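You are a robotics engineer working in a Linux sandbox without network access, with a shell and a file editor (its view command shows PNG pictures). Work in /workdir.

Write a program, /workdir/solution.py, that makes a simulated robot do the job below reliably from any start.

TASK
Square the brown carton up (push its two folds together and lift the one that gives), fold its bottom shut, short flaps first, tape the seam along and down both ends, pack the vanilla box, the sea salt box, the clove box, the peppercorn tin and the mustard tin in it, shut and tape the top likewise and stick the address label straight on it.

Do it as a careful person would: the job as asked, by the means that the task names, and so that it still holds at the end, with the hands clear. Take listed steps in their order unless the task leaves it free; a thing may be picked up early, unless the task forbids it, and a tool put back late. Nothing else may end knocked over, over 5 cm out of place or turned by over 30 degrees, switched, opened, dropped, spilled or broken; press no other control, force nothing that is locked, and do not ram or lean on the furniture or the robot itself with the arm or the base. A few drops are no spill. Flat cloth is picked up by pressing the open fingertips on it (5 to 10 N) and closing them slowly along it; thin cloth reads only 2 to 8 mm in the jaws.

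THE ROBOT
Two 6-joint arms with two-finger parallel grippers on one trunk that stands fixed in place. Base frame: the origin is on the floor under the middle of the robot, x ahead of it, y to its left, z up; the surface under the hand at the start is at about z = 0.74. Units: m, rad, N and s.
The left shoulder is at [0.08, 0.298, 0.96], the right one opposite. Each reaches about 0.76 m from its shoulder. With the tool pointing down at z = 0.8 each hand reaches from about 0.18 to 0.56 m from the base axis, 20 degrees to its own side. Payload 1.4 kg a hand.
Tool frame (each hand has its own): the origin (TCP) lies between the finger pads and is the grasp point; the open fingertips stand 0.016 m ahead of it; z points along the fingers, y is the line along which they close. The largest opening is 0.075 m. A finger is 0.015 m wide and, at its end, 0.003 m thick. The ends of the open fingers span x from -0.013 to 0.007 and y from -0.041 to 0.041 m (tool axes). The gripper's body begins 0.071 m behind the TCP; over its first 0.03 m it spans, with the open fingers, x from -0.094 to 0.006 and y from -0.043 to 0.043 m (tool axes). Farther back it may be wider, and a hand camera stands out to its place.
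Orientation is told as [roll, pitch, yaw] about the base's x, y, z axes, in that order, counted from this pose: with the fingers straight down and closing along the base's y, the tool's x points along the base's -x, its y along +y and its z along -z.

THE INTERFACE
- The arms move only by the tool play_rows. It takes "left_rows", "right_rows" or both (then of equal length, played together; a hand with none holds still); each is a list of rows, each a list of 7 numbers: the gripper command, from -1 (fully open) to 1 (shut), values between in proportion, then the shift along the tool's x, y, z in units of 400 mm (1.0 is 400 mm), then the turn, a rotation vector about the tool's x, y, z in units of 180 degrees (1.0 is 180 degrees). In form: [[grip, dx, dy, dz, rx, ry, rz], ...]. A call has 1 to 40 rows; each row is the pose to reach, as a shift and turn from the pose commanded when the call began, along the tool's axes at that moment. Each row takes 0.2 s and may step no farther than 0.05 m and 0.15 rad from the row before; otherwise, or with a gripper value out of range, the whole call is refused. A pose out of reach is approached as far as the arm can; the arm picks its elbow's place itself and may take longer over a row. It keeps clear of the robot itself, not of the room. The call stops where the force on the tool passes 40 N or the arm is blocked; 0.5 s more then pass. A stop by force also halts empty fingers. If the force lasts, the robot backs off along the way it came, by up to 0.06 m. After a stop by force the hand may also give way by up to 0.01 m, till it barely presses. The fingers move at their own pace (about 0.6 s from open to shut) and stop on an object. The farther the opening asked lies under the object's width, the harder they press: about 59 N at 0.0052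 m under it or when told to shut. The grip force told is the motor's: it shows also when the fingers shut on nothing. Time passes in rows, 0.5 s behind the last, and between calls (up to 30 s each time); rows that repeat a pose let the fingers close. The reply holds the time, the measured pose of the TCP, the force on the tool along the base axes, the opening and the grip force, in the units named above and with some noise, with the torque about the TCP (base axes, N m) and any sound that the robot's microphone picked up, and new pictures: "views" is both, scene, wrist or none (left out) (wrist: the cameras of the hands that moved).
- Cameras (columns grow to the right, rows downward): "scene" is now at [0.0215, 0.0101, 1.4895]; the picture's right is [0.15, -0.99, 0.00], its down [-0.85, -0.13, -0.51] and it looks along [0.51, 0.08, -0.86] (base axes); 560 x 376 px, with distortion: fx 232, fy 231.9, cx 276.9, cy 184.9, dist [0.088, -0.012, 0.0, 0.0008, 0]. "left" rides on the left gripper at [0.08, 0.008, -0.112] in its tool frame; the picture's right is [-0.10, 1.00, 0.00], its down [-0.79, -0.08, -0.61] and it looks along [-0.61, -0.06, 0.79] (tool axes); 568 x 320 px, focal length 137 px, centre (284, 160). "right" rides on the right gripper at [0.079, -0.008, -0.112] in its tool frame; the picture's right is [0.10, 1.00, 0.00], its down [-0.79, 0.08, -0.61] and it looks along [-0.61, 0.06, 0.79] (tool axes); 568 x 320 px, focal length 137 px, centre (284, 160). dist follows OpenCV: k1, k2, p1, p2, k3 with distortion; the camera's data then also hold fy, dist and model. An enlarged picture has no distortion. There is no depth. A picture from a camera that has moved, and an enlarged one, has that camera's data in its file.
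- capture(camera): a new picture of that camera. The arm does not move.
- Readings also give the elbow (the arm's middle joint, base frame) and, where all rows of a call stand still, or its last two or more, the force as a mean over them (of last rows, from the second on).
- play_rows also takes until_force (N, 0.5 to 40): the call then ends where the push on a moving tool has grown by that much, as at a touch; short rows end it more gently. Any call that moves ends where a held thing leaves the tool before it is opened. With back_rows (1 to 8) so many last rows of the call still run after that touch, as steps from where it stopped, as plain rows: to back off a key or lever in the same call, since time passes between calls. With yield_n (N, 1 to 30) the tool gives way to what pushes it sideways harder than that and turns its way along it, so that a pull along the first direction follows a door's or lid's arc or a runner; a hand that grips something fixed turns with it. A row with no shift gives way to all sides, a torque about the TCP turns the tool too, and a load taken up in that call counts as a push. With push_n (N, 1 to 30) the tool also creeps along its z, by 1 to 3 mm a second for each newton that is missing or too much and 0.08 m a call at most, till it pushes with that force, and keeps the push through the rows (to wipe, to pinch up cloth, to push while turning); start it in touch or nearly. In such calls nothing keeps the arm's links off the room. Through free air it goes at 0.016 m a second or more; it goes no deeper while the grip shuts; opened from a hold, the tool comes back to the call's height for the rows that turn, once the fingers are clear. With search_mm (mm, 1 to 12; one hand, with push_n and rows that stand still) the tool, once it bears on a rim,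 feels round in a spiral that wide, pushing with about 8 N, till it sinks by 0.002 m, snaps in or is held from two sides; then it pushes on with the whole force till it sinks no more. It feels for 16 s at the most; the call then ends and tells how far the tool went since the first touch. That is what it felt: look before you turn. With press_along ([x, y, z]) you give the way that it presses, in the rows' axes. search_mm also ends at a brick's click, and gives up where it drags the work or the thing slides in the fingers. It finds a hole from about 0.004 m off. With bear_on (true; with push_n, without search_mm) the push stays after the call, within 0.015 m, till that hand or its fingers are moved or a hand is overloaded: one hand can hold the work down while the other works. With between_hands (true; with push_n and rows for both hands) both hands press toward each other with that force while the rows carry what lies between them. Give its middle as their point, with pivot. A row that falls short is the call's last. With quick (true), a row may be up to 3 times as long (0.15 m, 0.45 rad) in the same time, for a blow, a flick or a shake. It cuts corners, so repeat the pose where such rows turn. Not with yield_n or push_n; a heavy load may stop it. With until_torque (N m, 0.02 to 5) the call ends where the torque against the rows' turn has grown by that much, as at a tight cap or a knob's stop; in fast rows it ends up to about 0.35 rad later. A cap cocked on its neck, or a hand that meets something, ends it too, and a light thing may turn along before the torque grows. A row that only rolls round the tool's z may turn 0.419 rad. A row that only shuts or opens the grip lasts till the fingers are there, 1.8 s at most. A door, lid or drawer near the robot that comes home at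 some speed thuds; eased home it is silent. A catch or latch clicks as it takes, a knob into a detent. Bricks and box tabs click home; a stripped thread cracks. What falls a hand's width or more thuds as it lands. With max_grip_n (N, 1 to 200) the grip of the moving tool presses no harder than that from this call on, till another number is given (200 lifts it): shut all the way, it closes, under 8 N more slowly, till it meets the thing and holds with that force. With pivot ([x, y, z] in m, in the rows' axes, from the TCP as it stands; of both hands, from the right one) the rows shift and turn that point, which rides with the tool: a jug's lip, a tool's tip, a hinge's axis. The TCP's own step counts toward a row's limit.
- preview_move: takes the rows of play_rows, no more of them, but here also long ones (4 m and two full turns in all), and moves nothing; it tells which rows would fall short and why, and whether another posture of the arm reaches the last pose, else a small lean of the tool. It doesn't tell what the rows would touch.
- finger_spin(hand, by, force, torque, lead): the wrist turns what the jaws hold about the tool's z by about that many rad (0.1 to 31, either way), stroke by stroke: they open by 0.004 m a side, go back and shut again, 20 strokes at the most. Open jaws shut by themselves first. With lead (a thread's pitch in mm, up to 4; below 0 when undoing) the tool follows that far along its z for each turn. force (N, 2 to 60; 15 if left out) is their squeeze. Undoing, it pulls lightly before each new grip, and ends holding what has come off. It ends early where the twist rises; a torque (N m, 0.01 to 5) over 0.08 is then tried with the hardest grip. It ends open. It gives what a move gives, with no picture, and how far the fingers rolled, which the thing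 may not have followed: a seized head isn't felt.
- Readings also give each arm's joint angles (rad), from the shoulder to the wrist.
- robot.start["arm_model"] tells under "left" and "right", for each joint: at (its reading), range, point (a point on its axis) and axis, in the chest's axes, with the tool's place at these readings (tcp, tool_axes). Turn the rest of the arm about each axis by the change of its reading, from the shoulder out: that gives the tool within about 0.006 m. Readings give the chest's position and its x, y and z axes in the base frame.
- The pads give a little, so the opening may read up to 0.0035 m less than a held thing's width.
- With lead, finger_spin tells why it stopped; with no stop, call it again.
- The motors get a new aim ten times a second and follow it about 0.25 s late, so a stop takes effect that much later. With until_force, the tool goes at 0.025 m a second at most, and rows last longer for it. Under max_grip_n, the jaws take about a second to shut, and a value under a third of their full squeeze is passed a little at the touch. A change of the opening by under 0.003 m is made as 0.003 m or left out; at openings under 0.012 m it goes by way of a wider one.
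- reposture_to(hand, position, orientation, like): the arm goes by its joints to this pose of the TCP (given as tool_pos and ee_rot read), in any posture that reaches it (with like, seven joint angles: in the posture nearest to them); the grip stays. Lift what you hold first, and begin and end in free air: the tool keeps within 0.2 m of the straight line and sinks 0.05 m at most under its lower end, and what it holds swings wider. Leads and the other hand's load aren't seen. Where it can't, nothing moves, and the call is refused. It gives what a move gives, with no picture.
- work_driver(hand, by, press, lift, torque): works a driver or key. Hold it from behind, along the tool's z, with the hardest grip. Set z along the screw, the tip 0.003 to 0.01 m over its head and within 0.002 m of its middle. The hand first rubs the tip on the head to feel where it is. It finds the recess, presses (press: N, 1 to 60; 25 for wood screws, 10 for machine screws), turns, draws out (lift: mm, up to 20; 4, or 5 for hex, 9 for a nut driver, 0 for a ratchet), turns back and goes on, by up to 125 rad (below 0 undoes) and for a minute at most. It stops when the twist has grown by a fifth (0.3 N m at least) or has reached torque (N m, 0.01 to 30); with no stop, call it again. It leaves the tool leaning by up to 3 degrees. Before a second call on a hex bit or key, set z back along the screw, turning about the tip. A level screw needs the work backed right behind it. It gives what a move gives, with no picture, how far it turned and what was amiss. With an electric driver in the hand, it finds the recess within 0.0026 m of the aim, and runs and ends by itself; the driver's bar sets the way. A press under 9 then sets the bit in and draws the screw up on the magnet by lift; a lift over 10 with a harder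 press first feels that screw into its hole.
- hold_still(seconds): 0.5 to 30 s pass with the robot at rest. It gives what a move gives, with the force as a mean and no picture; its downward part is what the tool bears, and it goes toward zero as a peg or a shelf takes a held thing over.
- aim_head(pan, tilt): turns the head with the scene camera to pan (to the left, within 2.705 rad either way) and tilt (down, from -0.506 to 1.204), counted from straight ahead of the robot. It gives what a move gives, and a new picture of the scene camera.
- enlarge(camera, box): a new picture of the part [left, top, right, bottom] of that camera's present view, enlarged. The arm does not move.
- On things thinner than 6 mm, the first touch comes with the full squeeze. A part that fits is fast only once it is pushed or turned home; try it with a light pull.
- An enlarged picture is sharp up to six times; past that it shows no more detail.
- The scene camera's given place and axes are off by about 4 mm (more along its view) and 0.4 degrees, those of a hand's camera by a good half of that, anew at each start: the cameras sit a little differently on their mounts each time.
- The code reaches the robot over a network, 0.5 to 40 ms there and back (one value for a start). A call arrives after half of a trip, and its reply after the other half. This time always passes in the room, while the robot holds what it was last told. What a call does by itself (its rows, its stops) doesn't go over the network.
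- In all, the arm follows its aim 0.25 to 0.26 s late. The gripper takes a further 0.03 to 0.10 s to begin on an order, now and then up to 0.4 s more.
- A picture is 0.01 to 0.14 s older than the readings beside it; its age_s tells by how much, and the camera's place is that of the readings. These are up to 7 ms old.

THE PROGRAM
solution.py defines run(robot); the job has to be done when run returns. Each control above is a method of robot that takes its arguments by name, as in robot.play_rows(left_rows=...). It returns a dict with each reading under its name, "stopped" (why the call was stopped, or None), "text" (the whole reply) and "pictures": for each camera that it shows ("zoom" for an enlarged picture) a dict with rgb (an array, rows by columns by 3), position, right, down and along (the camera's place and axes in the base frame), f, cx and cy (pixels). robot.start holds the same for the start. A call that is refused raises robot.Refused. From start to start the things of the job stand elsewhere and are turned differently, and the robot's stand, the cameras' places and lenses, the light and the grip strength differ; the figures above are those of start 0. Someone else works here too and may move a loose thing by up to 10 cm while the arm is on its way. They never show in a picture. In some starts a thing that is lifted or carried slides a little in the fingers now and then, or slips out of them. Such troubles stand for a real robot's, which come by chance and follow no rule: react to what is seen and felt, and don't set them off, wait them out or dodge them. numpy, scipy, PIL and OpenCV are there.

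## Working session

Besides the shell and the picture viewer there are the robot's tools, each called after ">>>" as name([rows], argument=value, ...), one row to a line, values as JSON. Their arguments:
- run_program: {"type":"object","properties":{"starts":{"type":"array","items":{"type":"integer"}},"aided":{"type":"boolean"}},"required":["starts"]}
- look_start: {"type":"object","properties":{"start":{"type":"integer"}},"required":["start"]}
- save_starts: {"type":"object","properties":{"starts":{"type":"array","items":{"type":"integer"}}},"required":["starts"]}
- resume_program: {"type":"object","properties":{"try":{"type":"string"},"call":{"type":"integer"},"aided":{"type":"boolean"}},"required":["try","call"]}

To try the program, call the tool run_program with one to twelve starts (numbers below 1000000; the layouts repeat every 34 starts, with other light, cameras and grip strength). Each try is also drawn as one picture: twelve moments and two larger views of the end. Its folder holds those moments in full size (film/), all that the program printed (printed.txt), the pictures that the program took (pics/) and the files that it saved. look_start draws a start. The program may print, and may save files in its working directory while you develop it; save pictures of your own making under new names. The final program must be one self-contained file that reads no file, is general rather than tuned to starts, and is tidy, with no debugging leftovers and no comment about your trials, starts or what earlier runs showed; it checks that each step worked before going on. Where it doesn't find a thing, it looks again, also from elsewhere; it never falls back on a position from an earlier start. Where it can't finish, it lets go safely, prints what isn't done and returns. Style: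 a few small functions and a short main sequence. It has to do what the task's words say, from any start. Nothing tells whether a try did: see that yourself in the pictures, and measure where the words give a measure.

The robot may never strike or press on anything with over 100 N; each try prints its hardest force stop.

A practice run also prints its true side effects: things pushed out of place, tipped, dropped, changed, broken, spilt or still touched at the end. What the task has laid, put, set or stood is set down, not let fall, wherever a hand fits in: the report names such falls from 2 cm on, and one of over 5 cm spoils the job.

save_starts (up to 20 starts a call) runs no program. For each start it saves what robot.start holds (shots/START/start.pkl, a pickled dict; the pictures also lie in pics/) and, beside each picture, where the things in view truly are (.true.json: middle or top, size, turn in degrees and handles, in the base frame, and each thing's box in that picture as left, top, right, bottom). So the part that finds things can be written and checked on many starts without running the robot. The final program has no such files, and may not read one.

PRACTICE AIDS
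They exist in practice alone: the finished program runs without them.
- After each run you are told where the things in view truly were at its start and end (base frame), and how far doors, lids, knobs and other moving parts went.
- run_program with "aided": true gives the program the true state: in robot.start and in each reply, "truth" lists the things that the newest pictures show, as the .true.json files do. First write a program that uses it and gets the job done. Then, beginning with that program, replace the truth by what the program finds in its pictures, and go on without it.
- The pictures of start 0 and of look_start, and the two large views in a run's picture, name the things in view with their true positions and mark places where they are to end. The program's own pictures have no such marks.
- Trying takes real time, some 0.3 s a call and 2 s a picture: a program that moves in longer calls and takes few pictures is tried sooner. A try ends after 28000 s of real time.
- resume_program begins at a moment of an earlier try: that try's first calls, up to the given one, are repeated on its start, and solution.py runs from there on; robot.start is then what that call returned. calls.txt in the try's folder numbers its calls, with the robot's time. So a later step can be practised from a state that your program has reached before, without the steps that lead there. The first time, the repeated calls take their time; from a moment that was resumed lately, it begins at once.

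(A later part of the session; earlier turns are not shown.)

View /workdir/pics/all0.png

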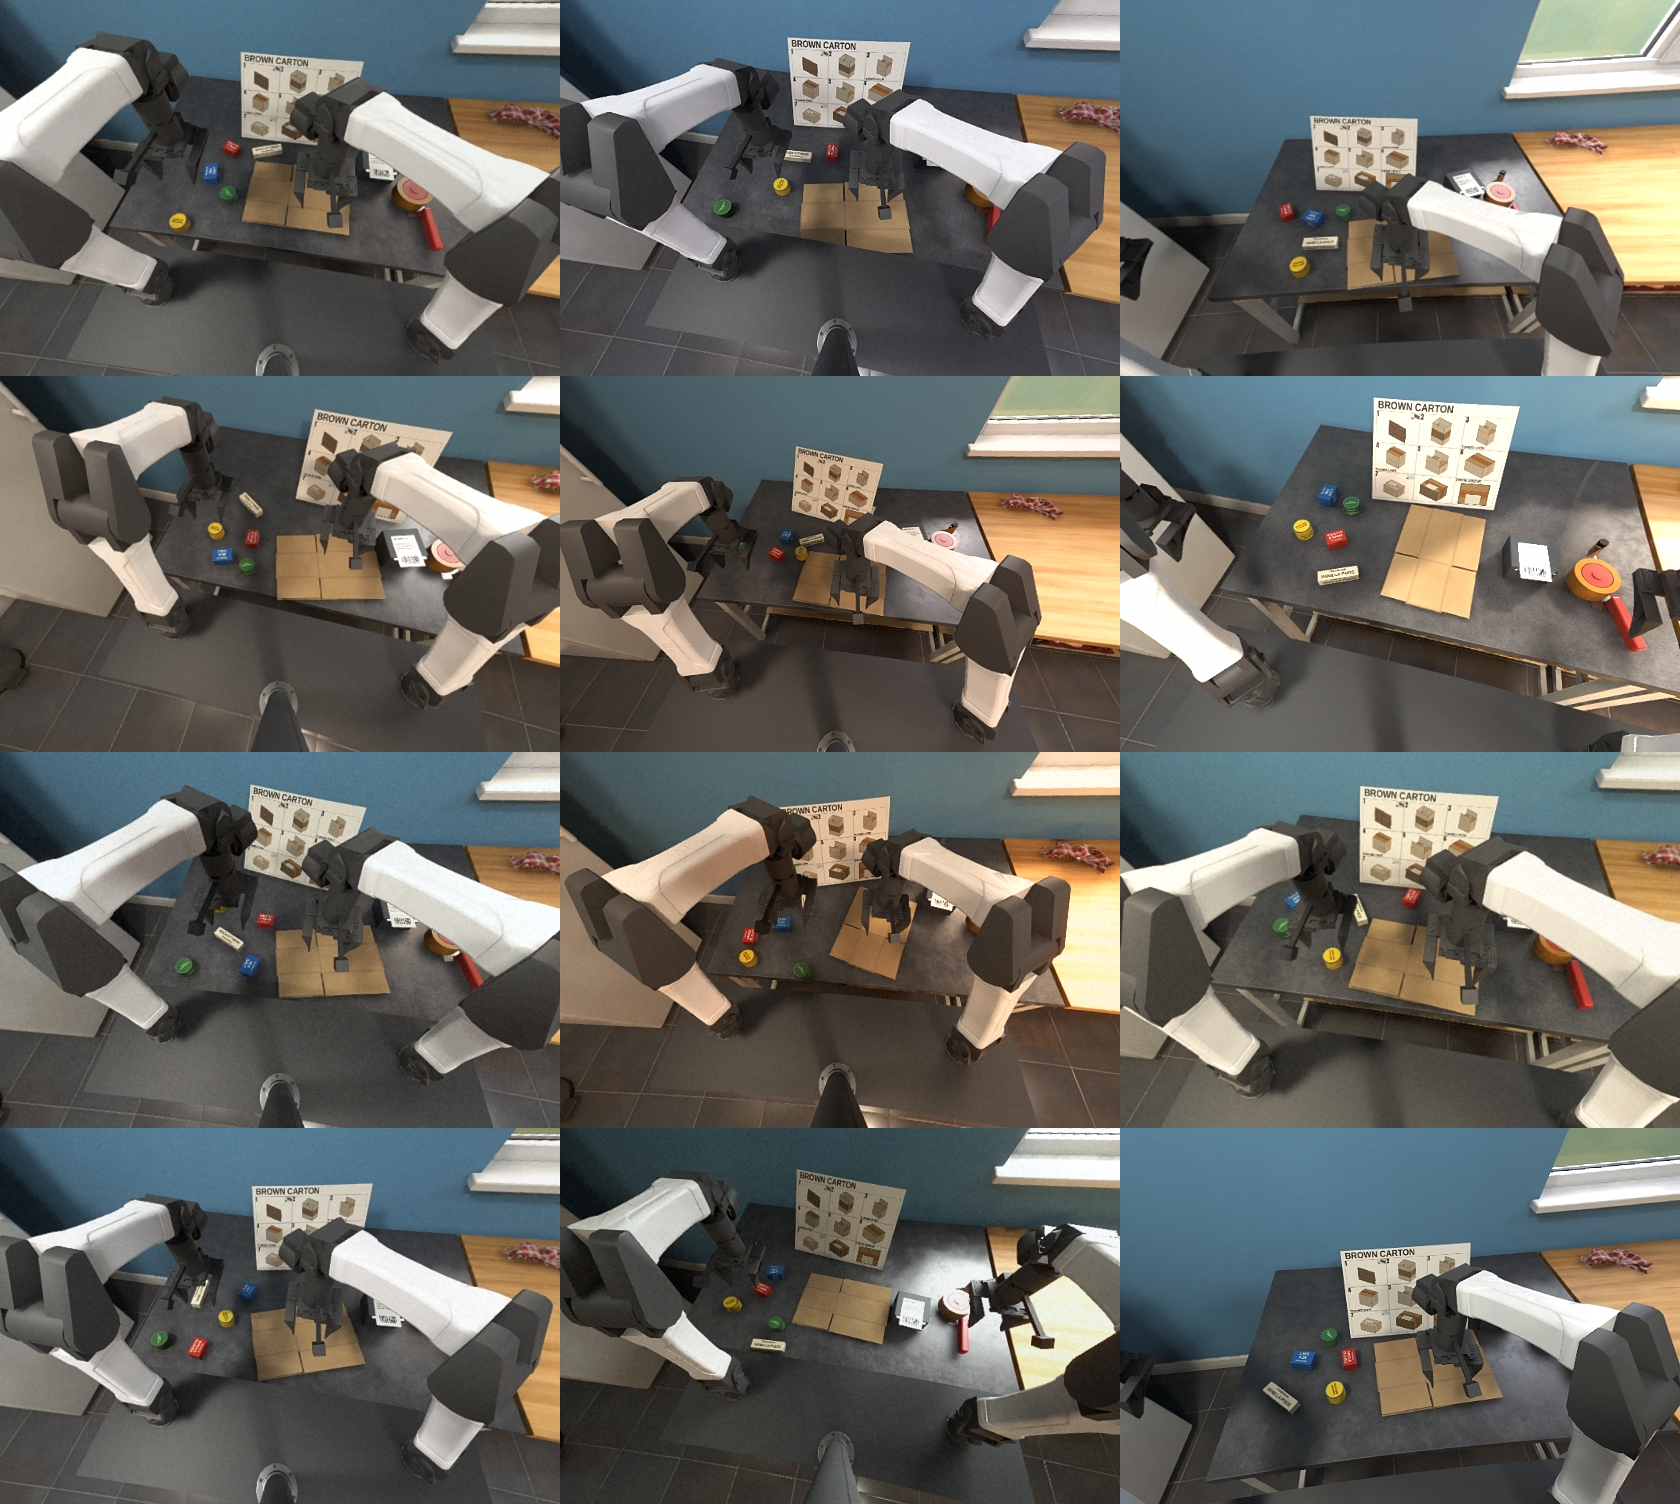

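```bash
cd /workdir; cat > solution.py <<'E'
import numpy as np
from PIL import Image
def run(robot):
    def z(name,cam,box):
        r=robot.enlarge(camera=cam,box=box)
        p=r['pictures']['zoom']; print(name,p['rgb'].shape,{k:v for k,v in p.items() if k!='rgb'})
        Image.fromarray(p['rgb']).save(name+'.png')
    z('card','scene',[245,15,405,140])
    z('card1','scene',[250,35,325,95])
    z('card2','scene',[325,35,400,95])
    z('card3','scene',[250,80,325,140])
    z('card4','scene',[320,80,395,140])
    z('gun','scene',[430,150,540,280])
    z('feeder','scene',[370,145,450,215])
    z('carton','scene',[245,120,385,250])
    r=robot.capture(camera='right')
    print(r['text'])
    print(r.get('truth'))
E
```

```text
(no output)
```

>>> run_program(starts=[5], aided=true)

```text
start 5: the program ran to its end; ended at 1 s after 9 calls; force stops 0; side effects: none; picture: runs/004_start5/film.png
truly, at the start (base frame, m): brown carton middle [0.45, 0.012, 0.742], turned -3.0 degrees; vanilla box middle [0.386, 0.277, 0.753], turned -67.0 degrees; brown carton inside top [0.448, -0.033, 0.818], turned -3.0 degrees; sea salt box middle [0.676, 0.411, 0.76], turned -3.0 degrees; clove box middle [0.503, 0.323, 0.758], turned 123.0 degrees; peppercorn tin middle [0.646, 0.317, 0.76], turned -72.0 degrees; mustard tin middle [0.517, 0.437, 0.76], turned -42.0 degrees; address label middle [0.516, -0.251, 0.815], turned -86.0 degrees; red tape gun middle [0.49, -0.435, 0.769], turned 15.0 degrees; label feeder middle [0.542, -0.249, 0.777], turned -86.0 degrees; brown carton left bottom flap middle [0.415, -0.071, 0.748], turned to 0.0 degrees (shut 90.0, open 0.0); brown carton front bottom flap middle [0.445, -0.077, 0.742], turned to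 0.0 degrees (shut 90.0, open 0.0)
truly, at the end (base frame, m): brown carton middle [0.45, 0.012, 0.742], turned -3.0 degrees; vanilla box middle [0.386, 0.277, 0.753], turned -67.0 degrees; brown carton inside top [0.448, -0.033, 0.818], turned -3.0 degrees; sea salt box middle [0.676, 0.411, 0.76], turned -3.0 degrees; clove box middle [0.503, 0.323, 0.758], turned 123.0 degrees; peppercorn tin middle [0.646, 0.317, 0.76], turned -72.0 degrees; mustard tin middle [0.517, 0.437, 0.76], turned -42.0 degrees; address label middle [0.516, -0.251, 0.815], turned -86.0 degrees; red tape gun middle [0.49, -0.435, 0.769], turned 15.0 degrees; label feeder middle [0.542, -0.249, 0.777], turned -86.0 degrees; brown carton left bottom flap middle [0.415, -0.071, 0.748], turned to 0.0 degrees (shut 90.0, open 0.0); brown carton front bottom flap middle [0.445, -0.077, 0.742], turned to 0.0 degrees (shut 90.0, open 0.0)
truly, parts that move: brown carton left bottom flap turns from 90 (shut) to 0 (open) degrees: 0 at the start, 0 to 0 on the way, 0 at the end; brown carton front bottom flap turns from 90 (shut) to 0 (open) degrees: 0 at the start, 0 to 0 on the way, 0 at the end
), 'along': array([ 0.5126,  0.1159, -0.8508]), 'f': 845.2, 'cx': -266.1, 'cy': 101.2, 'age_s': 0.037}
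feeder (375, 560, 3) {'position': array([0.0215, 0.0152, 1.4905]), 'right': array([ 0.2204, -0.9754,  0.    ]), 'down': array([-0.8298, -0.1875, -0.5256]), 'along': array([ 0.5126,  0.1159, -0.8508]), 'f': 1540.2, 'cx': -424.8, 'cy': 213.7, 'age_s': 0.041}
carton (375, 560, 3) {'position': array([0.0215, 0.0152, 1.4905]), 'right': array([ 0.2204, -0.9754,  0.    ]), 'down': array([-0.8298, -0.1875, -0.5256]), 'along': array([ 0.5126,  0.1159, -0.8508]), 'f': 825.0, 'cx': 171.2, 'cy': 187.3, 'age_s': 0.022}
taken
[{'name': 'brown carton', 'centre': [0.45, 0.012, 0.742], 'size': [0.21, 0.101, 0.004], 'yaw': -3.0, 'tilt': 0, 'foot_top_z': [0.74, 0.743]}, {'name': 'vanilla box', 'centre': [0.386, 0.277, 0.753], 'size': [0.115, 0.032, 0.026], 'yaw': -67.0, 'tilt': 0, 'foot_top_z': [0.74, 0.766]}, {'name': 'brown carton inside', 'top': [0.448, -0.033, 0.818], 'size': [0.198, 0.138], 'yaw': -3.0}, {'name': 'sea salt box', 'centre': [0.676, 0.411, 0.76], 'size': [0.066, 0.046, 0.04], 'yaw': -3.0, 'tilt': 0, 'foot_top_z': [0.74, 0.78]}, {'name': 'clove box', 'centre': [0.503, 0.323, 0.758], 'size': [0.06, 0.042, 0.036], 'yaw': 123.0, 'tilt': 0, 'foot_top_z': [0.74, 0.776]}, {'name': 'peppercorn tin', 'centre': [0.646, 0.317, 0.76], 'size': [0.053, 0.053, 0.04], 'yaw': -72.0, 'tilt': 0, 'foot_top_z': [0.74, 0.78]}, {'name': 'mustard tin', 'centre': [0.517, 0.437, 0.76], 'size': [0.053, 0.053, 0.04], 'yaw': -42.0, 'tilt': 0, 'foot_top_z': [0.74, 0.78]}, {'name': 'address label', 'centre': [0.516, -0.251, 0.815], 'size': [0.076, 0.114, 0.0], 'yaw': -86.0, 'tilt': 0, 'foot_top_z': [0.814, 0.816]}, {'name': 'red tape gun', 'centre': [0.49, -0.435, 0.769], 'size': [0.307, 0.125, 0.058], 'yaw': 15.0, 'tilt': 0, 'foot_top_z': [0.74, 0.798], 'handles': [[0.404, -0.476, 0.769]]}, {'name':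 'label feeder', 'centre': [0.542, -0.249, 0.777], 'size': [0.12, 0.118, 0.075], 'yaw': -86.0, 'tilt': 0, 'foot_top_z': [0.74, 0.815]}, {'name': 'brown carton left bottom flap', 'centre': [0.415, -0.071, 0.748], 'handles': [[0.438, -0.102, 0.749]], 'moves': 'turns', 'axis': [1.0, -0.06, 0.03], 'pivot': [0.418, -0.033, 0.748], 'now': 0.0, 'shut_open': [90.0, 0.0]}, {'name': 'brown carton front bottom flap', 'centre': [0.445, -0.077, 0.742], 'handles': [[0.41, -0.105, 0.742]], 'moves': 'turns', 'axis': [-1.0, 0.06, 0.0], 'pivot': [0.447, -0.039, 0.742], 'now': 0.0, 'shut_open': [90.0, 0.0]}]
```

```bash
cd /workdir; ls -R runs/004_start5; cat runs/004_start5/calls.txt; cat > mont.py <<'E'
import sys
from PIL import Image
def mont(files,out,cols=2,scale=1.0):
    ims=[Image.open(f).convert('RGB') for f in files]
    ims=[i.resize((int(i.width*scale),int(i.height*scale)),Image.LANCZOS) for i in ims]
    w=max(i.width for i in ims);h=max(i.height for i in ims)
    W=Image.new('RGB',(w*cols,h*((len(ims)+cols-1)//cols)))
    for k,i in enumerate(ims): W.paste(i,(w*(k%cols),h*(k//cols)))
    W.save(out)
if __name__=='__main__':
    mont(sys.argv[4:],sys.argv[1],int(sys.argv[2]),float(sys.argv[3]))
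E
cd runs/004_start5; python3 ../../mont.py ../../pics/a.png 2 1.3 $(find . -name 'card[1-4].png'|sort);  python3 ../../mont.py ../../pics/b.png 2 1.3 $(find . -name gun.png) $(find . -name feeder.png) $(find . -name carton.png) $(find . -name card.png)
```

```text
runs/004_start5:
calls.txt
card.png
card1.png
card2.png
card3.png
card4.png
carton.png
feeder.png
film
film.png
gun.png
pics
printed.txt
solution.py

runs/004_start5/film:
00_0s.png
01_0s.png
02_0s.png
03_0s.png
04_0s.png
05_0s.png
06_1s.png
07_1s.png
08_1s.png
09_1s.png
10_1s.png
11_1s.png

runs/004_start5/pics:
000_left.json
000_left.png
000_right.json
000_right.png
000_scene.json
000_scene.png
001_zoom.json
001_zoom.png
002_zoom.json
002_zoom.png
003_zoom.json
003_zoom.png
004_zoom.json
004_zoom.png
005_zoom.json
005_zoom.png
006_zoom.json
006_zoom.png
007_zoom.json
007_zoom.png
008_zoom.json
008_zoom.png
009_right.json
009_right.png
1 0.0 s enlarge
2 0.2 s enlarge
3 0.4 s enlarge
4 0.5 s enlarge
5 0.7 s enlarge
6 0.9 s enlarge
7 1.0 s enlarge
8 1.2 s enlarge
9 1.4 s capture
```

View /workdir/pics/a.png

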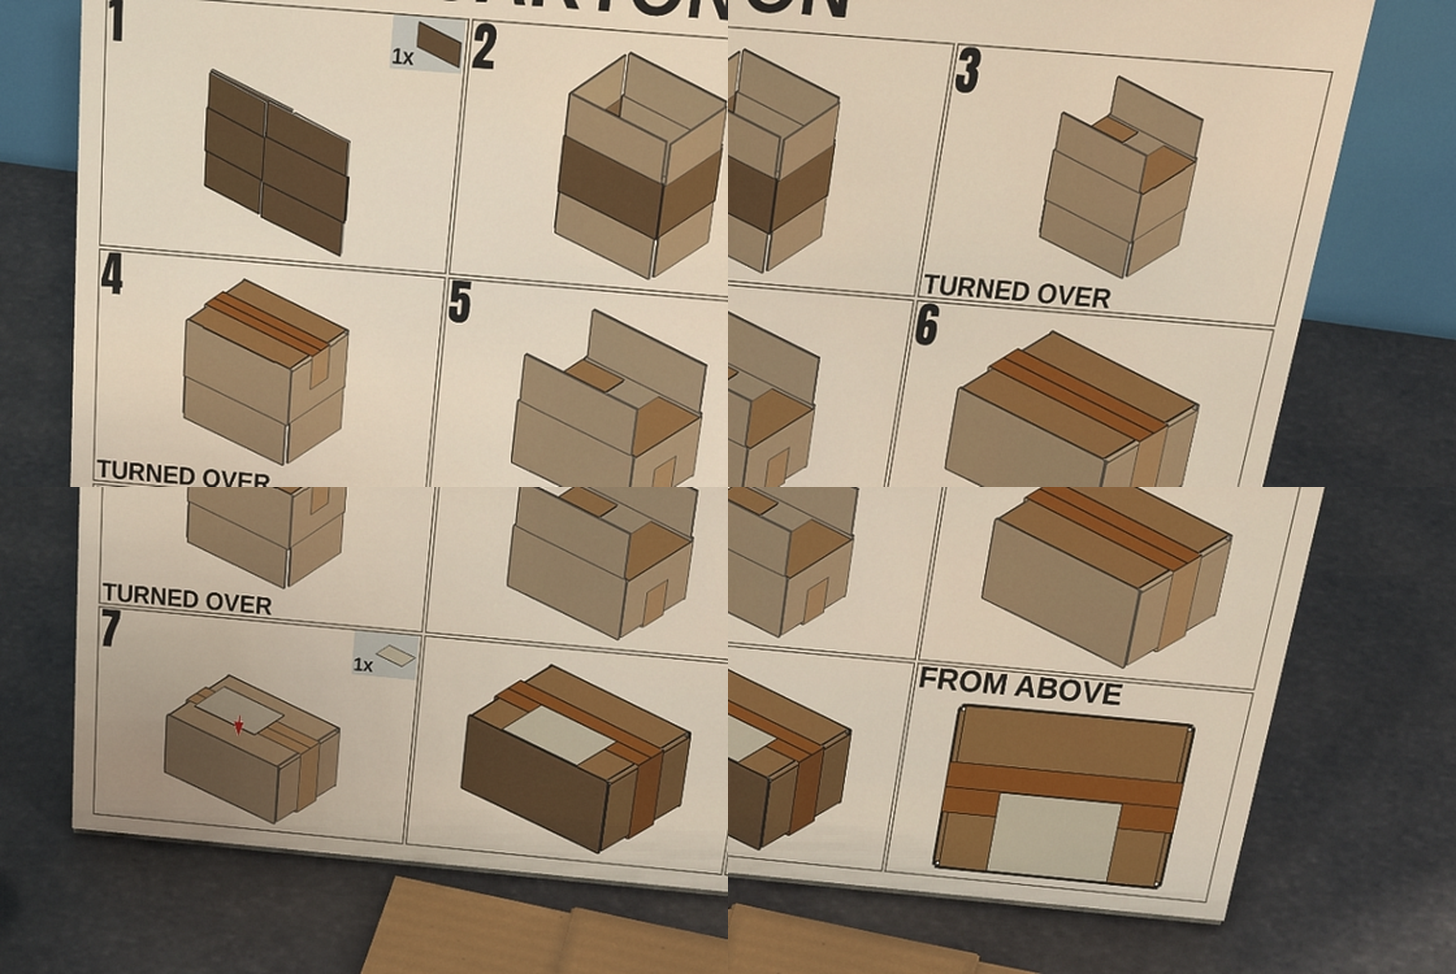

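View /workdir/pics/b.png

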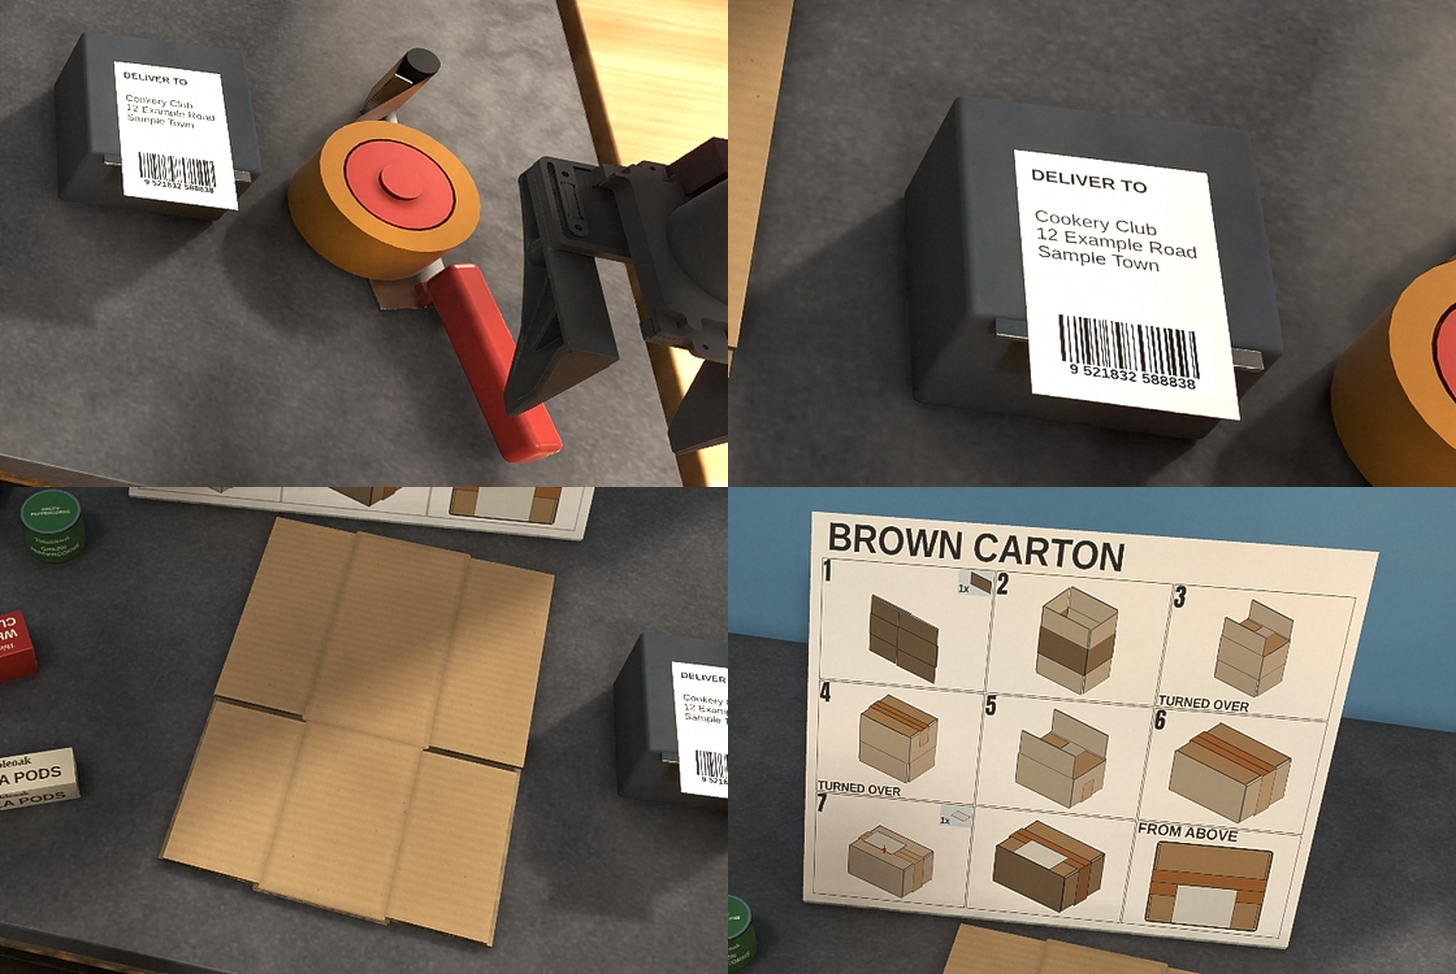

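```bash
cd /workdir; cat > kin.py <<'E'
import numpy as np, pickle
from scipy.spatial.transform import Rotation as Rot
R0=np.diag([-1.,1.,-1.])
IDX=[0,1,3,4,5,6]
def rot(ax,a): 
    ax=np.asarray(ax,float); return Rot.from_rotvec(ax/np.linalg.norm(ax)*a).as_matrix()
def rpy(r,p,y): return Rot.from_euler('xyz',[r,p,y]).as_matrix()@R0
class Arm:
    def __init__(s,start,side):
        m=start['arm_model'][side]
        s.q0=np.array(m['at'])[IDX]; s.lim=np.array(m['range'])[IDX]
        C=np.array(start['chest axes']).T; c=np.array(start['chest position'])
        s.pt=np.array(m['point'])[IDX]@C.T+c; ax=np.array(m['axis'])[IDX]@C.T
        s.ax=ax/np.linalg.norm(ax,axis=1)[:,None]
        s.tcp=C@np.array(m['tcp'])+c; s.R=Rot.from_matrix(C@np.array(m['tool_axes']).T).as_matrix()
        s.K=np.array([np.cross(np.eye(3),a) for a in s.ax]); s.K2=s.K@s.K
    def fk(s,q):
        R=np.eye(3);t=np.zeros(3);P=[];A=[]
        for i in range(6):
            P.append(R@s.pt[i]+t);A.append(R@s.ax[i])
            d=q[i]-s.q0[i]; r=np.eye(3)+np.sin(d)*s.K[i]+(1-np.cos(d))*s.K2[i]
            t=t+R@(s.pt[i]-r@s.pt[i]);R=R@r
        return R@s.tcp+t,R@s.R,np.array(P),np.array(A)
    def ik(s,p,R,q=None,it=60,m=0.0):
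        q=(s.q0 if q is None else q).copy()
        for _ in range(it):
            pp,RR,P,A=s.fk(q)
            e=np.r_[p-pp,0.2*Rot.from_matrix(R@RR.T).as_rotvec()]
            if e@e<1e-9:break
            J=np.vstack([np.cross(A,pp-P).T,0.2*A.T])
            dq=np.linalg.solve(J.T@J+1e-4*np.eye(6),J.T@e)
            q=np.clip(q+dq*min(1,0.5/np.abs(dq).max()),s.lim[:,0]+m,s.lim[:,1]-m)
        return q,np.linalg.norm(e)
    def margin(s,q): return np.minimum(q-s.lim[:,0],s.lim[:,1]-q).min()
def arms(i=0):
    st=pickle.load(open(f'/workdir/shots/{i}/start.pkl','rb'))
    return Arm(st,'left'),Arm(st,'right')
if __name__=='__main__':
    L,R=arms()
    np.set_printoptions(precision=4,suppress=True)
    for a in (L,R):
        p,Rm,P,A=a.fk(np.array([0,0,np.pi/2,0,np.pi/2,0]));print(p,Rm,P,A,sep='\n')
E
python3 kin.py; python3 -c "
import pickle
for i in (1,5,9):
    s=pickle.load(open(f'shots/{i}/start.pkl','rb')); print(s['chest position'],s['arm_model']['left']['point'][0],s['arm_model']['right']['point'][0],[ (k,v['f'],v['cx'],v['cy'],v.get('dist')) for k,v in s['pictures'].items()])
"; pip list 2>/dev/null
```

```text
[0.5653 0.3002 1.2401]
[[ 0.0001 -0.0004  1.    ]
 [-0.0001  1.      0.0004]
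 [-1.     -0.0001  0.0001]]
[[0.06   0.3    0.9192]
 [0.0799 0.3    0.9601]
 [0.08   0.3    1.2241]
 [0.325  0.3001 1.2841]
 [0.399  0.3001 1.3236]
 [0.4343 0.3001 1.2841]]
[[ 0.      0.     -1.    ]
 [-0.0003  1.      0.    ]
 [-0.0003  1.      0.    ]
 [-0.0003  1.     -0.    ]
 [-0.0001 -0.      1.    ]
 [-1.     -0.0004 -0.0001]]
[ 0.5655 -0.2998  1.2402]
[[ 0.0001 -0.0003  1.    ]
 [ 0.0001  1.      0.0003]
 [-1.      0.0001  0.0001]]
[[ 0.0602 -0.3     0.9192]
 [ 0.0802 -0.3     0.9601]
 [ 0.0802 -0.2999  1.2241]
 [ 0.3252 -0.2999  1.2841]
 [ 0.3992 -0.2999  1.3236]
 [ 0.4345 -0.2999  1.2842]]
[[ 0.      0.      1.    ]
 [-0.0003  1.      0.    ]
 [-0.0003  1.     -0.    ]
 [-0.0003  1.     -0.    ]
 [ 0.0001  0.     -1.    ]
 [ 1.      0.0003  0.0001]]
[-0.0001, -0.0002, 0.9598] [0.06, 0.3, -0.0409] [0.06, -0.3, -0.0409] [('scene', 225.2, 276.9, 184.9, array([ 0.088 , -0.012 ,  0.    ,  0.0008,  0.    ])), ('right', 137.3, 284.0, 160.0, None), ('left', 137.3, 284.0, 160.0, None)]
[-0.0002, 0.0001, 0.9601] [0.06, 0.3, -0.0409] [0.06, -0.3, -0.0409] [('scene', 284.1, 276.9, 184.9, array([ 0.088 , -0.012 ,  0.    ,  0.0008,  0.    ])), ('right', 137.3, 284.0, 160.0, None), ('left', 137.3, 284.0, 160.0, None)]
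[-0.0, 0.0001, 0.9601] [0.06, 0.3, -0.0409] [0.06, -0.3, -0.0409] [('scene', 226.1, 276.9, 184.9, array([ 0.088 , -0.012 ,  0.    ,  0.0008,  0.    ])), ('right', 137.3, 284.0, 160.0, None), ('left', 137.3, 284.0, 160.0, None)]
```

View /workdir/runs/004_start5/film.png

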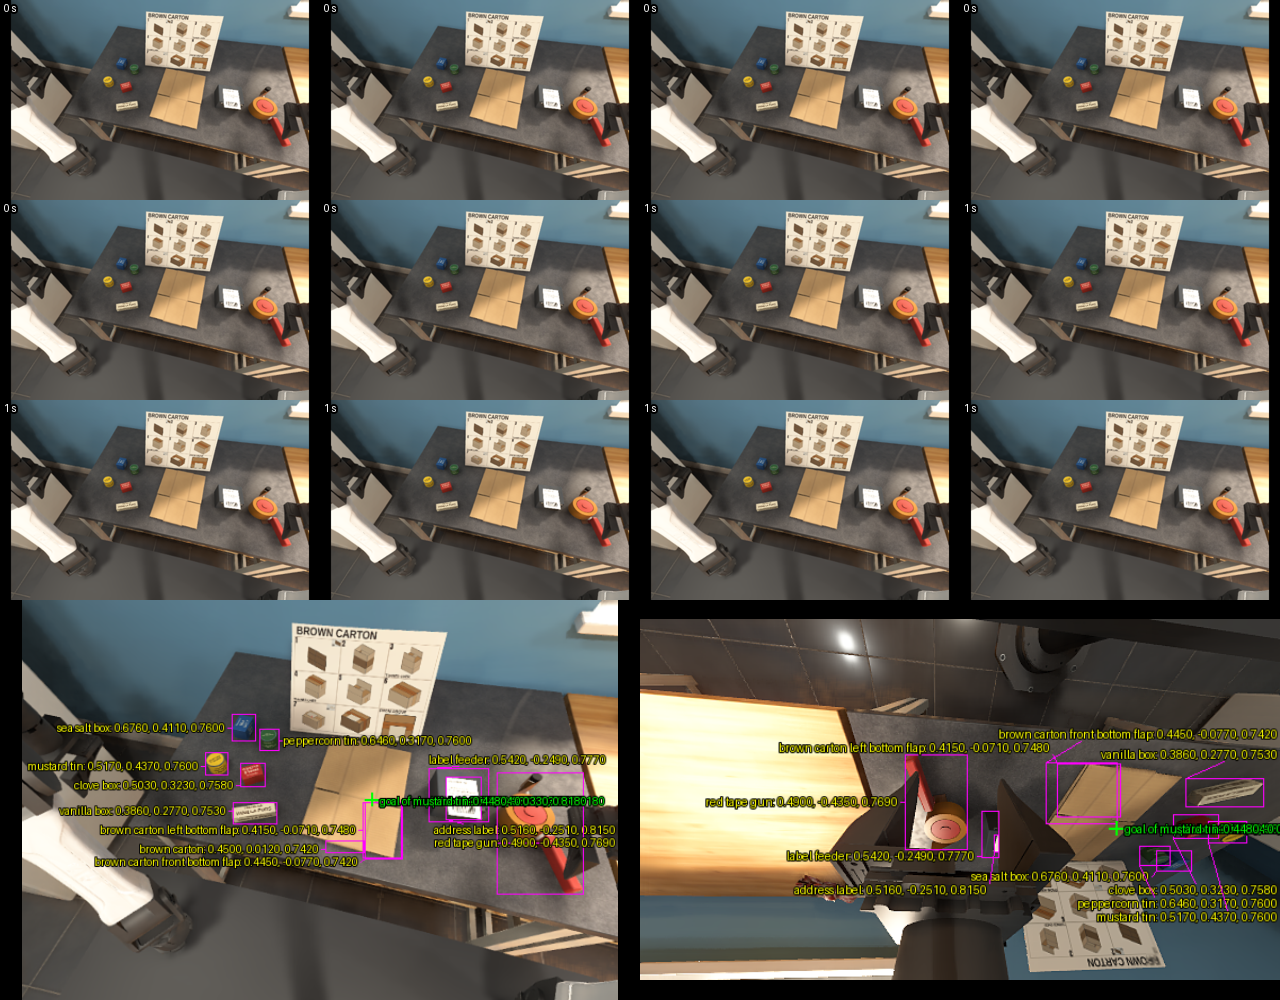

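```bash
cd /workdir; cat > lib0.py <<'E'
import numpy as np, cv2, pickle, time
from PIL import Image
from scipy.spatial.transform import Rotation as Rot
np.set_printoptions(precision=4,suppress=True,linewidth=200)
R0=np.diag([-1.,1.,-1.])
D=np.pi/180
def V(*a): return np.array(a,float)
def rot(ax,a):
    ax=np.asarray(ax,float); return Rot.from_rotvec(ax/np.linalg.norm(ax)*a).as_matrix()
def rpy(r,p,y): return Rot.from_euler('xyz',[r,p,y]).as_matrix()@R0
def rpyd(r,p,y): return rpy(r*D,p*D,y*D)
def rv(R): return Rot.from_matrix(R).as_rotvec()
class Bot:
    def __init__(s,robot):
        s.r=robot; s.last=robot.start; s.cmd={}; s.grip={}
        for h in ('left','right'):
            s.cmd[h]=s.meas(h); s.grip[h]=-1. if s.last[h+'_width']>0.07 else 1.
    def meas(s,h): return np.array(s.last[h+'_tool_pos']),rpy(*s.last[h+'_ee_rot'])
    def take(s,r):
        s.last={**s.last,**r}; return r
    def path(s,h,wps,v,w):
        p,R=s.cmd[h]; g=s.grip[h]; out=[]
        for wp in wps:
            p1=p if wp[0] is None else np.array(wp[0],float); R1=R if len(wp)<2 or wp[1] is None else wp[1]
            g1=g if len(wp)<3 or wp[2] is None else wp[2]
            d=rv(R1@R.T); n=max(1,int(np.ceil(max(np.linalg.norm(p1-p)/(v*.2),np.linalg.norm(d)/(w*.2)))))
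            for k in range(1,n+1): out.append((p+(p1-p)*k/n,Rot.from_rotvec(d*k/n).as_matrix()@R,g1))
            p,R,g=p1,R1,g1
        return out
    def rows(s,h,poses):
        p0,R0_=s.cmd[h]
        return [[float(g),*map(float,R0_.T@(p-p0)/.4),*map(float,rv(R0_.T@R)/np.pi)] for p,R,g in poses]
    def play(s,P,**kw):
        n=max(len(x) for x in P.values())
        P={h:x+[x[-1]]*(n-len(x)) for h,x in P.items()}
        i=0
        while i<n:
            j=min(n,i+40)
            for h in P:
                for k in range(i+1,j):
                    if np.linalg.norm(rv(s.cmd[h][1].T@P[h][k][1]))>2.9 or np.abs(s.cmd[h][1].T@(P[h][k][0]-s.cmd[h][0])).max()>.39: j=k;break
            r=s.take(s.r.play_rows(**{h+'_rows':s.rows(h,P[h][i:j]) for h in P},**kw))
            for h in P: s.cmd[h]=P[h][j-1][:2]; s.grip[h]=P[h][j-1][2]
            if r['stopped']:
                print('STOPPED',r['stopped'])
                for h in P: s.cmd[h]=s.meas(h)
                break
            i=j
        return r
    def go(s,left=None,right=None,v=.2,w=.7,**kw):
        return s.play({h:s.path(h,x,v,w) for h,x in (('left',left),('right',right)) if x},**kw)
    def show(s,tag='',hs=('left','right')):
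        for h in hs:
            p,R=s.meas(h)
            print(tag,h[0],'t=%.0f'%s.last['clock'],'p',p,'err_mm',((p-s.cmd[h][0])*1e3).round(1),'deg',(rv(R@s.cmd[h][1].T)/D).round(1),'F',s.last[h+'_wrist_force'],'w',s.last[h+'_width'],'q',np.delete(s.last[h+'_joint angles'],2).round(2))
    def zoom(s,name,cam,box):
        r=s.r.enlarge(camera=cam,box=[int(b) for b in box]); p=r['pictures']['zoom']
        Image.fromarray(p['rgb']).save(name+'.png'); s.truth=r.get('truth'); return p
    def cap(s,name,cam):
        r=s.r.capture(camera=cam); p=r['pictures'][cam]
        Image.fromarray(p['rgb']).save(name+'.png'); s.truth=r.get('truth'); return p
def project(c,P):
    P=np.asarray(P,float)-c['position']; z=P@c['along']; x=P@c['right']/z; y=P@c['down']/z
    if c.get('dist') is not None:
        k1,k2,p1,p2,k3=c['dist']; r=x*x+y*y; g=1+r*(k1+r*(k2+r*k3))
        x,y=x*g+2*p1*x*y+p2*(r+2*x*x),y*g+p1*(r+2*y*y)+2*p2*x*y
    return np.stack([c['cx']+c['f']*x,c['cy']+c.get('fy',c['f'])*y],-1)
def boxat(c,P,r):
    u=project(c,P); k=c['f']*r/((np.asarray(P)-c['position'])@c['along']); H,W=c['rgb'].shape[:2]
    return [max(0,u[0]-k*W/H),max(0,u[1]-k),min(W,u[0]+k*W/H),min(H,u[1]+k)]
E
cat > mk.sh <<'E'
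#!/bin/bash
cd /workdir; cat "$@" > solution.py; python3 -m py_compile solution.py
E
chmod +x mk.sh
cat > e1.py <<'E'
def run(robot):
    b=Bot(robot); b.show('start')
    G=V(.49,-.435,.769)
    r=b.go(right=[(V(.45,-.40,.93),rpyd(0,0,0))]); print(r['text']); b.show()
    c=b.cap('a0','right'); b.zoom('a1','right',boxat(c,G,.12))
    r=b.go(right=[(V(.60,-.40,.87),rpyd(0,0,0))]); b.show()
    c=b.cap('a2','right'); b.zoom('a3','right',boxat(c,G+V(.11,0.03,0),.06))
    r=b.go(right=[(V(.5,-.42,.95),rpyd(0,0,0)),(V(.53,-.50,.86),rpyd(0,0,60))]); b.show()
    c=b.cap('a4','right'); b.zoom('a5','right',boxat(c,G+V(.08,0.03,0),.09))
    r=b.go(right=[(V(.5,-.42,.95),rpyd(0,0,0)),(V(.56,-.33,.89),rpyd(0,0,-70))]); b.show()
    c=b.cap('a6','right'); b.zoom('a7','right',boxat(c,G+V(.08,0.03,0),.09))
    r=b.go(right=[(V(.45,-.35,.95),rpyd(0,0,0)),(V(.40,-.33,.86),rpyd(0,0,-70))]); b.show()
    c=b.cap('a8','right'); b.zoom('a9','right',boxat(c,G+V(-.03,0,0),.09))
    r=b.go(right=[(V(.45,-.35,.95),rpyd(0,0,0)),(V(.40,-.05,1.0),rpyd(0,-60,90))]); b.show()
    c=b.cap('b0','scene'); b.zoom('b1','scene',boxat(c,V(.4,-.12,1.03),.14))
    r=b.go(right=[(V(.40,-.05,1.0),rpyd(90,0,0))]); b.show()
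    c=b.cap('b2','scene'); b.zoom('b3','scene',boxat(c,V(.42,-.12,1.0),.14))
    b.zoom('b4','scene',boxat(c,G,.12))
    b.zoom('b5','scene',boxat(c,G+V(.11,0.03,0),.06))
E
./mk.sh lib0.py e1.py
```

```text
(no output)
```

>>> run_program(starts=[5])

```text
start 5: the program ran to its end; ended at 24 s after 23 calls; force stops 0; side effects: none; picture: runs/005_start5/film.png
truly, at the start (base frame, m): brown carton middle [0.45, 0.012, 0.742], turned -3.0 degrees; vanilla box middle [0.386, 0.277, 0.753], turned -67.0 degrees; brown carton inside top [0.448, -0.033, 0.818], turned -3.0 degrees; sea salt box middle [0.676, 0.411, 0.76], turned -3.0 degrees; clove box middle [0.503, 0.323, 0.758], turned 123.0 degrees; peppercorn tin middle [0.646, 0.317, 0.76], turned -72.0 degrees; mustard tin middle [0.517, 0.437, 0.76], turned -42.0 degrees; address label middle [0.516, -0.251, 0.815], turned -86.0 degrees; red tape gun middle [0.49, -0.435, 0.769], turned 15.0 degrees; label feeder middle [0.542, -0.249, 0.777], turned -86.0 degrees; brown carton left bottom flap middle [0.415, -0.071, 0.748], turned to 0.0 degrees (shut 90.0, open 0.0); brown carton front bottom flap middle [0.445, -0.077, 0.742], turned to 0.0 degrees (shut 90.0, open 0.0)
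truly, at the end (base frame, m): brown carton middle [0.45, 0.012, 0.742], turned -3.0 degrees; vanilla box middle [0.386, 0.277, 0.753], turned -67.0 degrees; brown carton inside top [0.448, -0.033, 0.818], turned -3.0 degrees; sea salt box middle [0.676, 0.411, 0.76], turned -3.0 degrees; clove box middle [0.503, 0.323, 0.758], turned 123.0 degrees; peppercorn tin middle [0.646, 0.317, 0.76], turned -72.0 degrees; mustard tin middle [0.517, 0.437, 0.76], turned -42.0 degrees; address label middle [0.516, -0.251, 0.815], turned -86.0 degrees; brown carton left bottom flap middle [0.415, -0.071, 0.748], turned to 0.0 degrees (shut 90.0, open 0.0); brown carton left wall middle [0.42, 0.013, 0.748], turned to 2.0 degrees (shut 90.0, open 0.0); brown carton front bottom flap middle [0.445, -0.077, 0.742], turned to 0.0 degrees (shut 90.0, open 0.0); brown carton left top flap middle [0.425, 0.098, 0.748], turned to 0.0 degrees (shut 90.0, open 0.0); brown carton front top flap middle [0.455, 0.1, 0.742], turned to 0.0 degrees (shut 90.0, open 0.0); label feeder middle [0.542, -0.249, 0.777], turned -86.0 degrees; brown carton back bottom flap middle [0.595, -0.086, 0.751], turned to 0.0 degrees (shut 90.0, open 0.0); brown carton back wall middle [0.6, 0.003, 0.751], turned to 178.0 degrees (shut 90.0, open 0.0)
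truly, parts that move: brown carton left bottom flap turns from 90 (shut) to 0 (open) degrees: 0 at the start, 0 to 0 on the way, 0 at the end; brown carton front bottom flap turns from 90 (shut) to 0 (open) degrees: 0 at the start, 0 to 0 on the way, 0 at the end; brown carton back bottom flap turns from 90 (shut) to 0 (open) degrees: 0 at the start, 0 to 0 on the way, 0 at the end; brown carton right bottom flap turns from 90 (shut) to 0 (open) degrees: -0 at the start, -0 to -0 on the way, -0 at the end; brown carton back wall turns from 90 (shut) to 0 (open) degrees: 178 at the start, 178 to 178 on the way, 178 at the end; brown carton left wall turns from 90 (shut) to 0 (open) degrees: 2 at the start, 2 to 2 on the way, 2 at the end; brown carton left top flap turns from 90 (shut) to 0 (open) degrees: 0 at the start, 0 to 0 on the way, 0 at the end; brown carton front top flap turns from 90 (shut) to 0 (open) degrees: 0 at the start, 0 to 0 on the way, 0 at the end
9344]
right_ee_rot: [-0.007, -0.012, 0.0]
right_wrist_force: [1.3, -0.2, 0.9]
right_torque: [-0.05, 0.0, 0.02]
right_width: 0.0749
right_finger_force: 0.1
right_joint angles: [-0.236, 0.695, 0.0, 1.066, 1.367, 1.576, -0.234]
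right_elbow: [0.2441, -0.344, 1.163]
right joints allow a turn about the tool's z of: [2.269, -1.745]
chest position: [-0.0002, 0.0001, 0.9601]
chest axes: [[1.0, 0.0, 0.0], [0.0, 1.0, 0.0], [0.0, 0.0, 1.0]]
head pan, tilt: [0.222, 1.018]
 l t=1 p [0.2622 0.5859 0.9568] err_mm [0.2 0.  0. ] deg [0. 0. 0.] F [0.0, -0.3, 0.6] w 0.0749 q [-0.86  0.4   1.44  1.3   1.58 -0.85]
 r t=1 p [ 0.4477 -0.4043  0.9344] err_mm [-2.3 -4.3  4.4] deg [-0.4 -0.7 -0. ] F [1.3, -0.2, 0.9] w 0.0749 q [-0.24  0.7   1.07  1.37  1.58 -0.23]
 l t=3 p [0.2623 0.5858 0.9568] err_mm [ 0.3 -0.1  0. ] deg [0. 0. 0.] F [-0.2, 0.0, 0.9] w 0.0749 q [-0.86  0.4   1.44  1.3   1.58 -0.85]
 r t=3 p [ 0.5075 -0.4053  0.9099] err_mm [-92.5  -5.3  39.9] deg [-0.8 -2.8 -0. ] F [-9.0, 1.1, -2.7] w 0.0749 q [-0.21  1.01  0.59  1.49  1.57 -0.21]
 l t=6 p [0.2623 0.5858 0.9568] err_mm [ 0.3 -0.1  0. ] deg [0. 0. 0.] F [0.2, 0.8, -0.8] w 0.0749 q [-0.86  0.4   1.44  1.3   1.58 -0.85]
 r t=6 p [ 0.4314 -0.4999  0.9036] err_mm [-98.6   0.1  43.6] deg [-0.6 -1.  -0. ] F [0.7, 0.5, 1.4] w 0.0749 q [-0.39  0.61  1.34  1.18  1.57 -1.44]
 l t=10 p [0.2623 0.5858 0.9568] err_mm [ 0.3 -0.1  0. ] deg [0. 0. 0.] F [0.5, -0.5, 0.2] w 0.0749 q [-0.86  0.4   1.44  1.3   1.58 -0.85]
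 r t=10 p [ 0.4609 -0.3321  0.9344] err_mm [-99.1  -2.1  44.4] deg [ 0.1 -0.8 -0. ] F [-3.0, 0.8, 0.1] w 0.0749 q [-0.18  0.59  1.24  1.3   1.57  1.04]
 l t=15 p [0.2623 0.5858 0.9568] err_mm [ 0.3 -0.1  0. ] deg [0. 0. 0.] F [0.0, -0.3, 0.8] w 0.0749 q [-0.86  0.4   1.44  1.3   1.58 -0.85]
 r t=15 p [ 0.3007 -0.3299  0.8986] err_mm [-99.3   0.1  38.6] deg [0.  0.4 0.4] F [2.8, 1.5, -0.6] w 0.0749 q [-0.27  0.04  2.12  0.99  1.57  0.95]
 l t=20 p [0.2623 0.5858 0.9568] err_mm [ 0.3 -0.1  0. ] deg [0. 0. 0.] F [0.3, 0.9, -0.7] w 0.0749 q [-0.86  0.4   1.44  1.3   1.58 -0.85]
 r t=20 p [ 0.2993 -0.0489  1.0423] err_mm [-100.7    1.1   42.3] deg [-0.  -0.7 -0.9] F [0.6, -0.7, 0.8] w 0.0749 q [ 0.5  -0.2   2.    0.62  0.72 -0.73]
 l t=24 p [0.2623 0.5858 0.9568] err_mm [ 0.3 -0.1  0. ] deg [0. 0. 0.] F [-1.2, 0.0, 0.1] w 0.0749 q [-0.86  0.4   1.44  1.3   1.58 -0.85]
 r t=24 p [ 0.2997 -0.0496  1.0411] err_mm [-100.3    0.4   41.1] deg [-0.1 -1.   0.5] F [-0.8, -0.1, 1.7] w 0.0749 q [ 0.29  0.1   2.5  -1.03  0.28  1.55]
```

```bash
cd /workdir/runs/005_start5; python3 ../../mont.py ../../pics/a.png 3 1 a[0-9].png b1.png b3.png; grep -v "^ [lr] t" printed.txt | head -30; grep -i stop printed.txt; cat calls.txt | head -8
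```

```text
start l t=0 p [0.262  0.5859 0.9568] err_mm [0. 0. 0.] deg [0. 0. 0.] F [-0.2, -0.3, 0.4] w 0.0749 q [-0.86  0.4   1.44  1.3   1.58 -0.85]
start r t=0 p [ 0.2962 -0.4062  0.9524] err_mm [0. 0. 0.] deg [0. 0. 0.] F [0.4, 0.2, -0.1] w 0.0749 q [-0.36  0.12  1.82  1.22  1.58 -0.36]
clock: 1.4
left_tool_pos: [0.2622, 0.5859, 0.9568]
left_ee_rot: [0.014, 0.0, 0.004]
left_wrist_force: [0.0, -0.3, 0.6]
left_torque: [0.01, -0.03, 0.0]
left_width: 0.0749
left_finger_force: 0.1
left_joint angles: [-0.855, 0.4, 0.0, 1.436, 1.297, 1.58, -0.852]
left_elbow: [0.14, 0.393, 1.2028]
right_tool_pos: [0.4477, -0.4043, 0.9344]
right_ee_rot: [-0.007, -0.012, 0.0]
right_wrist_force: [1.3, -0.2, 0.9]
right_torque: [-0.05, 0.0, 0.02]
right_width: 0.0749
right_finger_force: 0.1
right_joint angles: [-0.236, 0.695, 0.0, 1.066, 1.367, 1.576, -0.234]
right_elbow: [0.2441, -0.344, 1.163]
right joints allow a turn about the tool's z of: [2.269, -1.745]
chest position: [-0.0002, 0.0001, 0.9601]
chest axes: [[1.0, 0.0, 0.0], [0.0, 1.0, 0.0], [0.0, 0.0, 1.0]]
head pan, tilt: [0.222, 1.018]
1 1.4 s play_rows
2 1.4 s capture
3 1.6 s enlarge
4 2.7 s play_rows
5 2.7 s capture
6 2.9 s enlarge
7 5.9 s play_rows
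8 6.0 s capture
```

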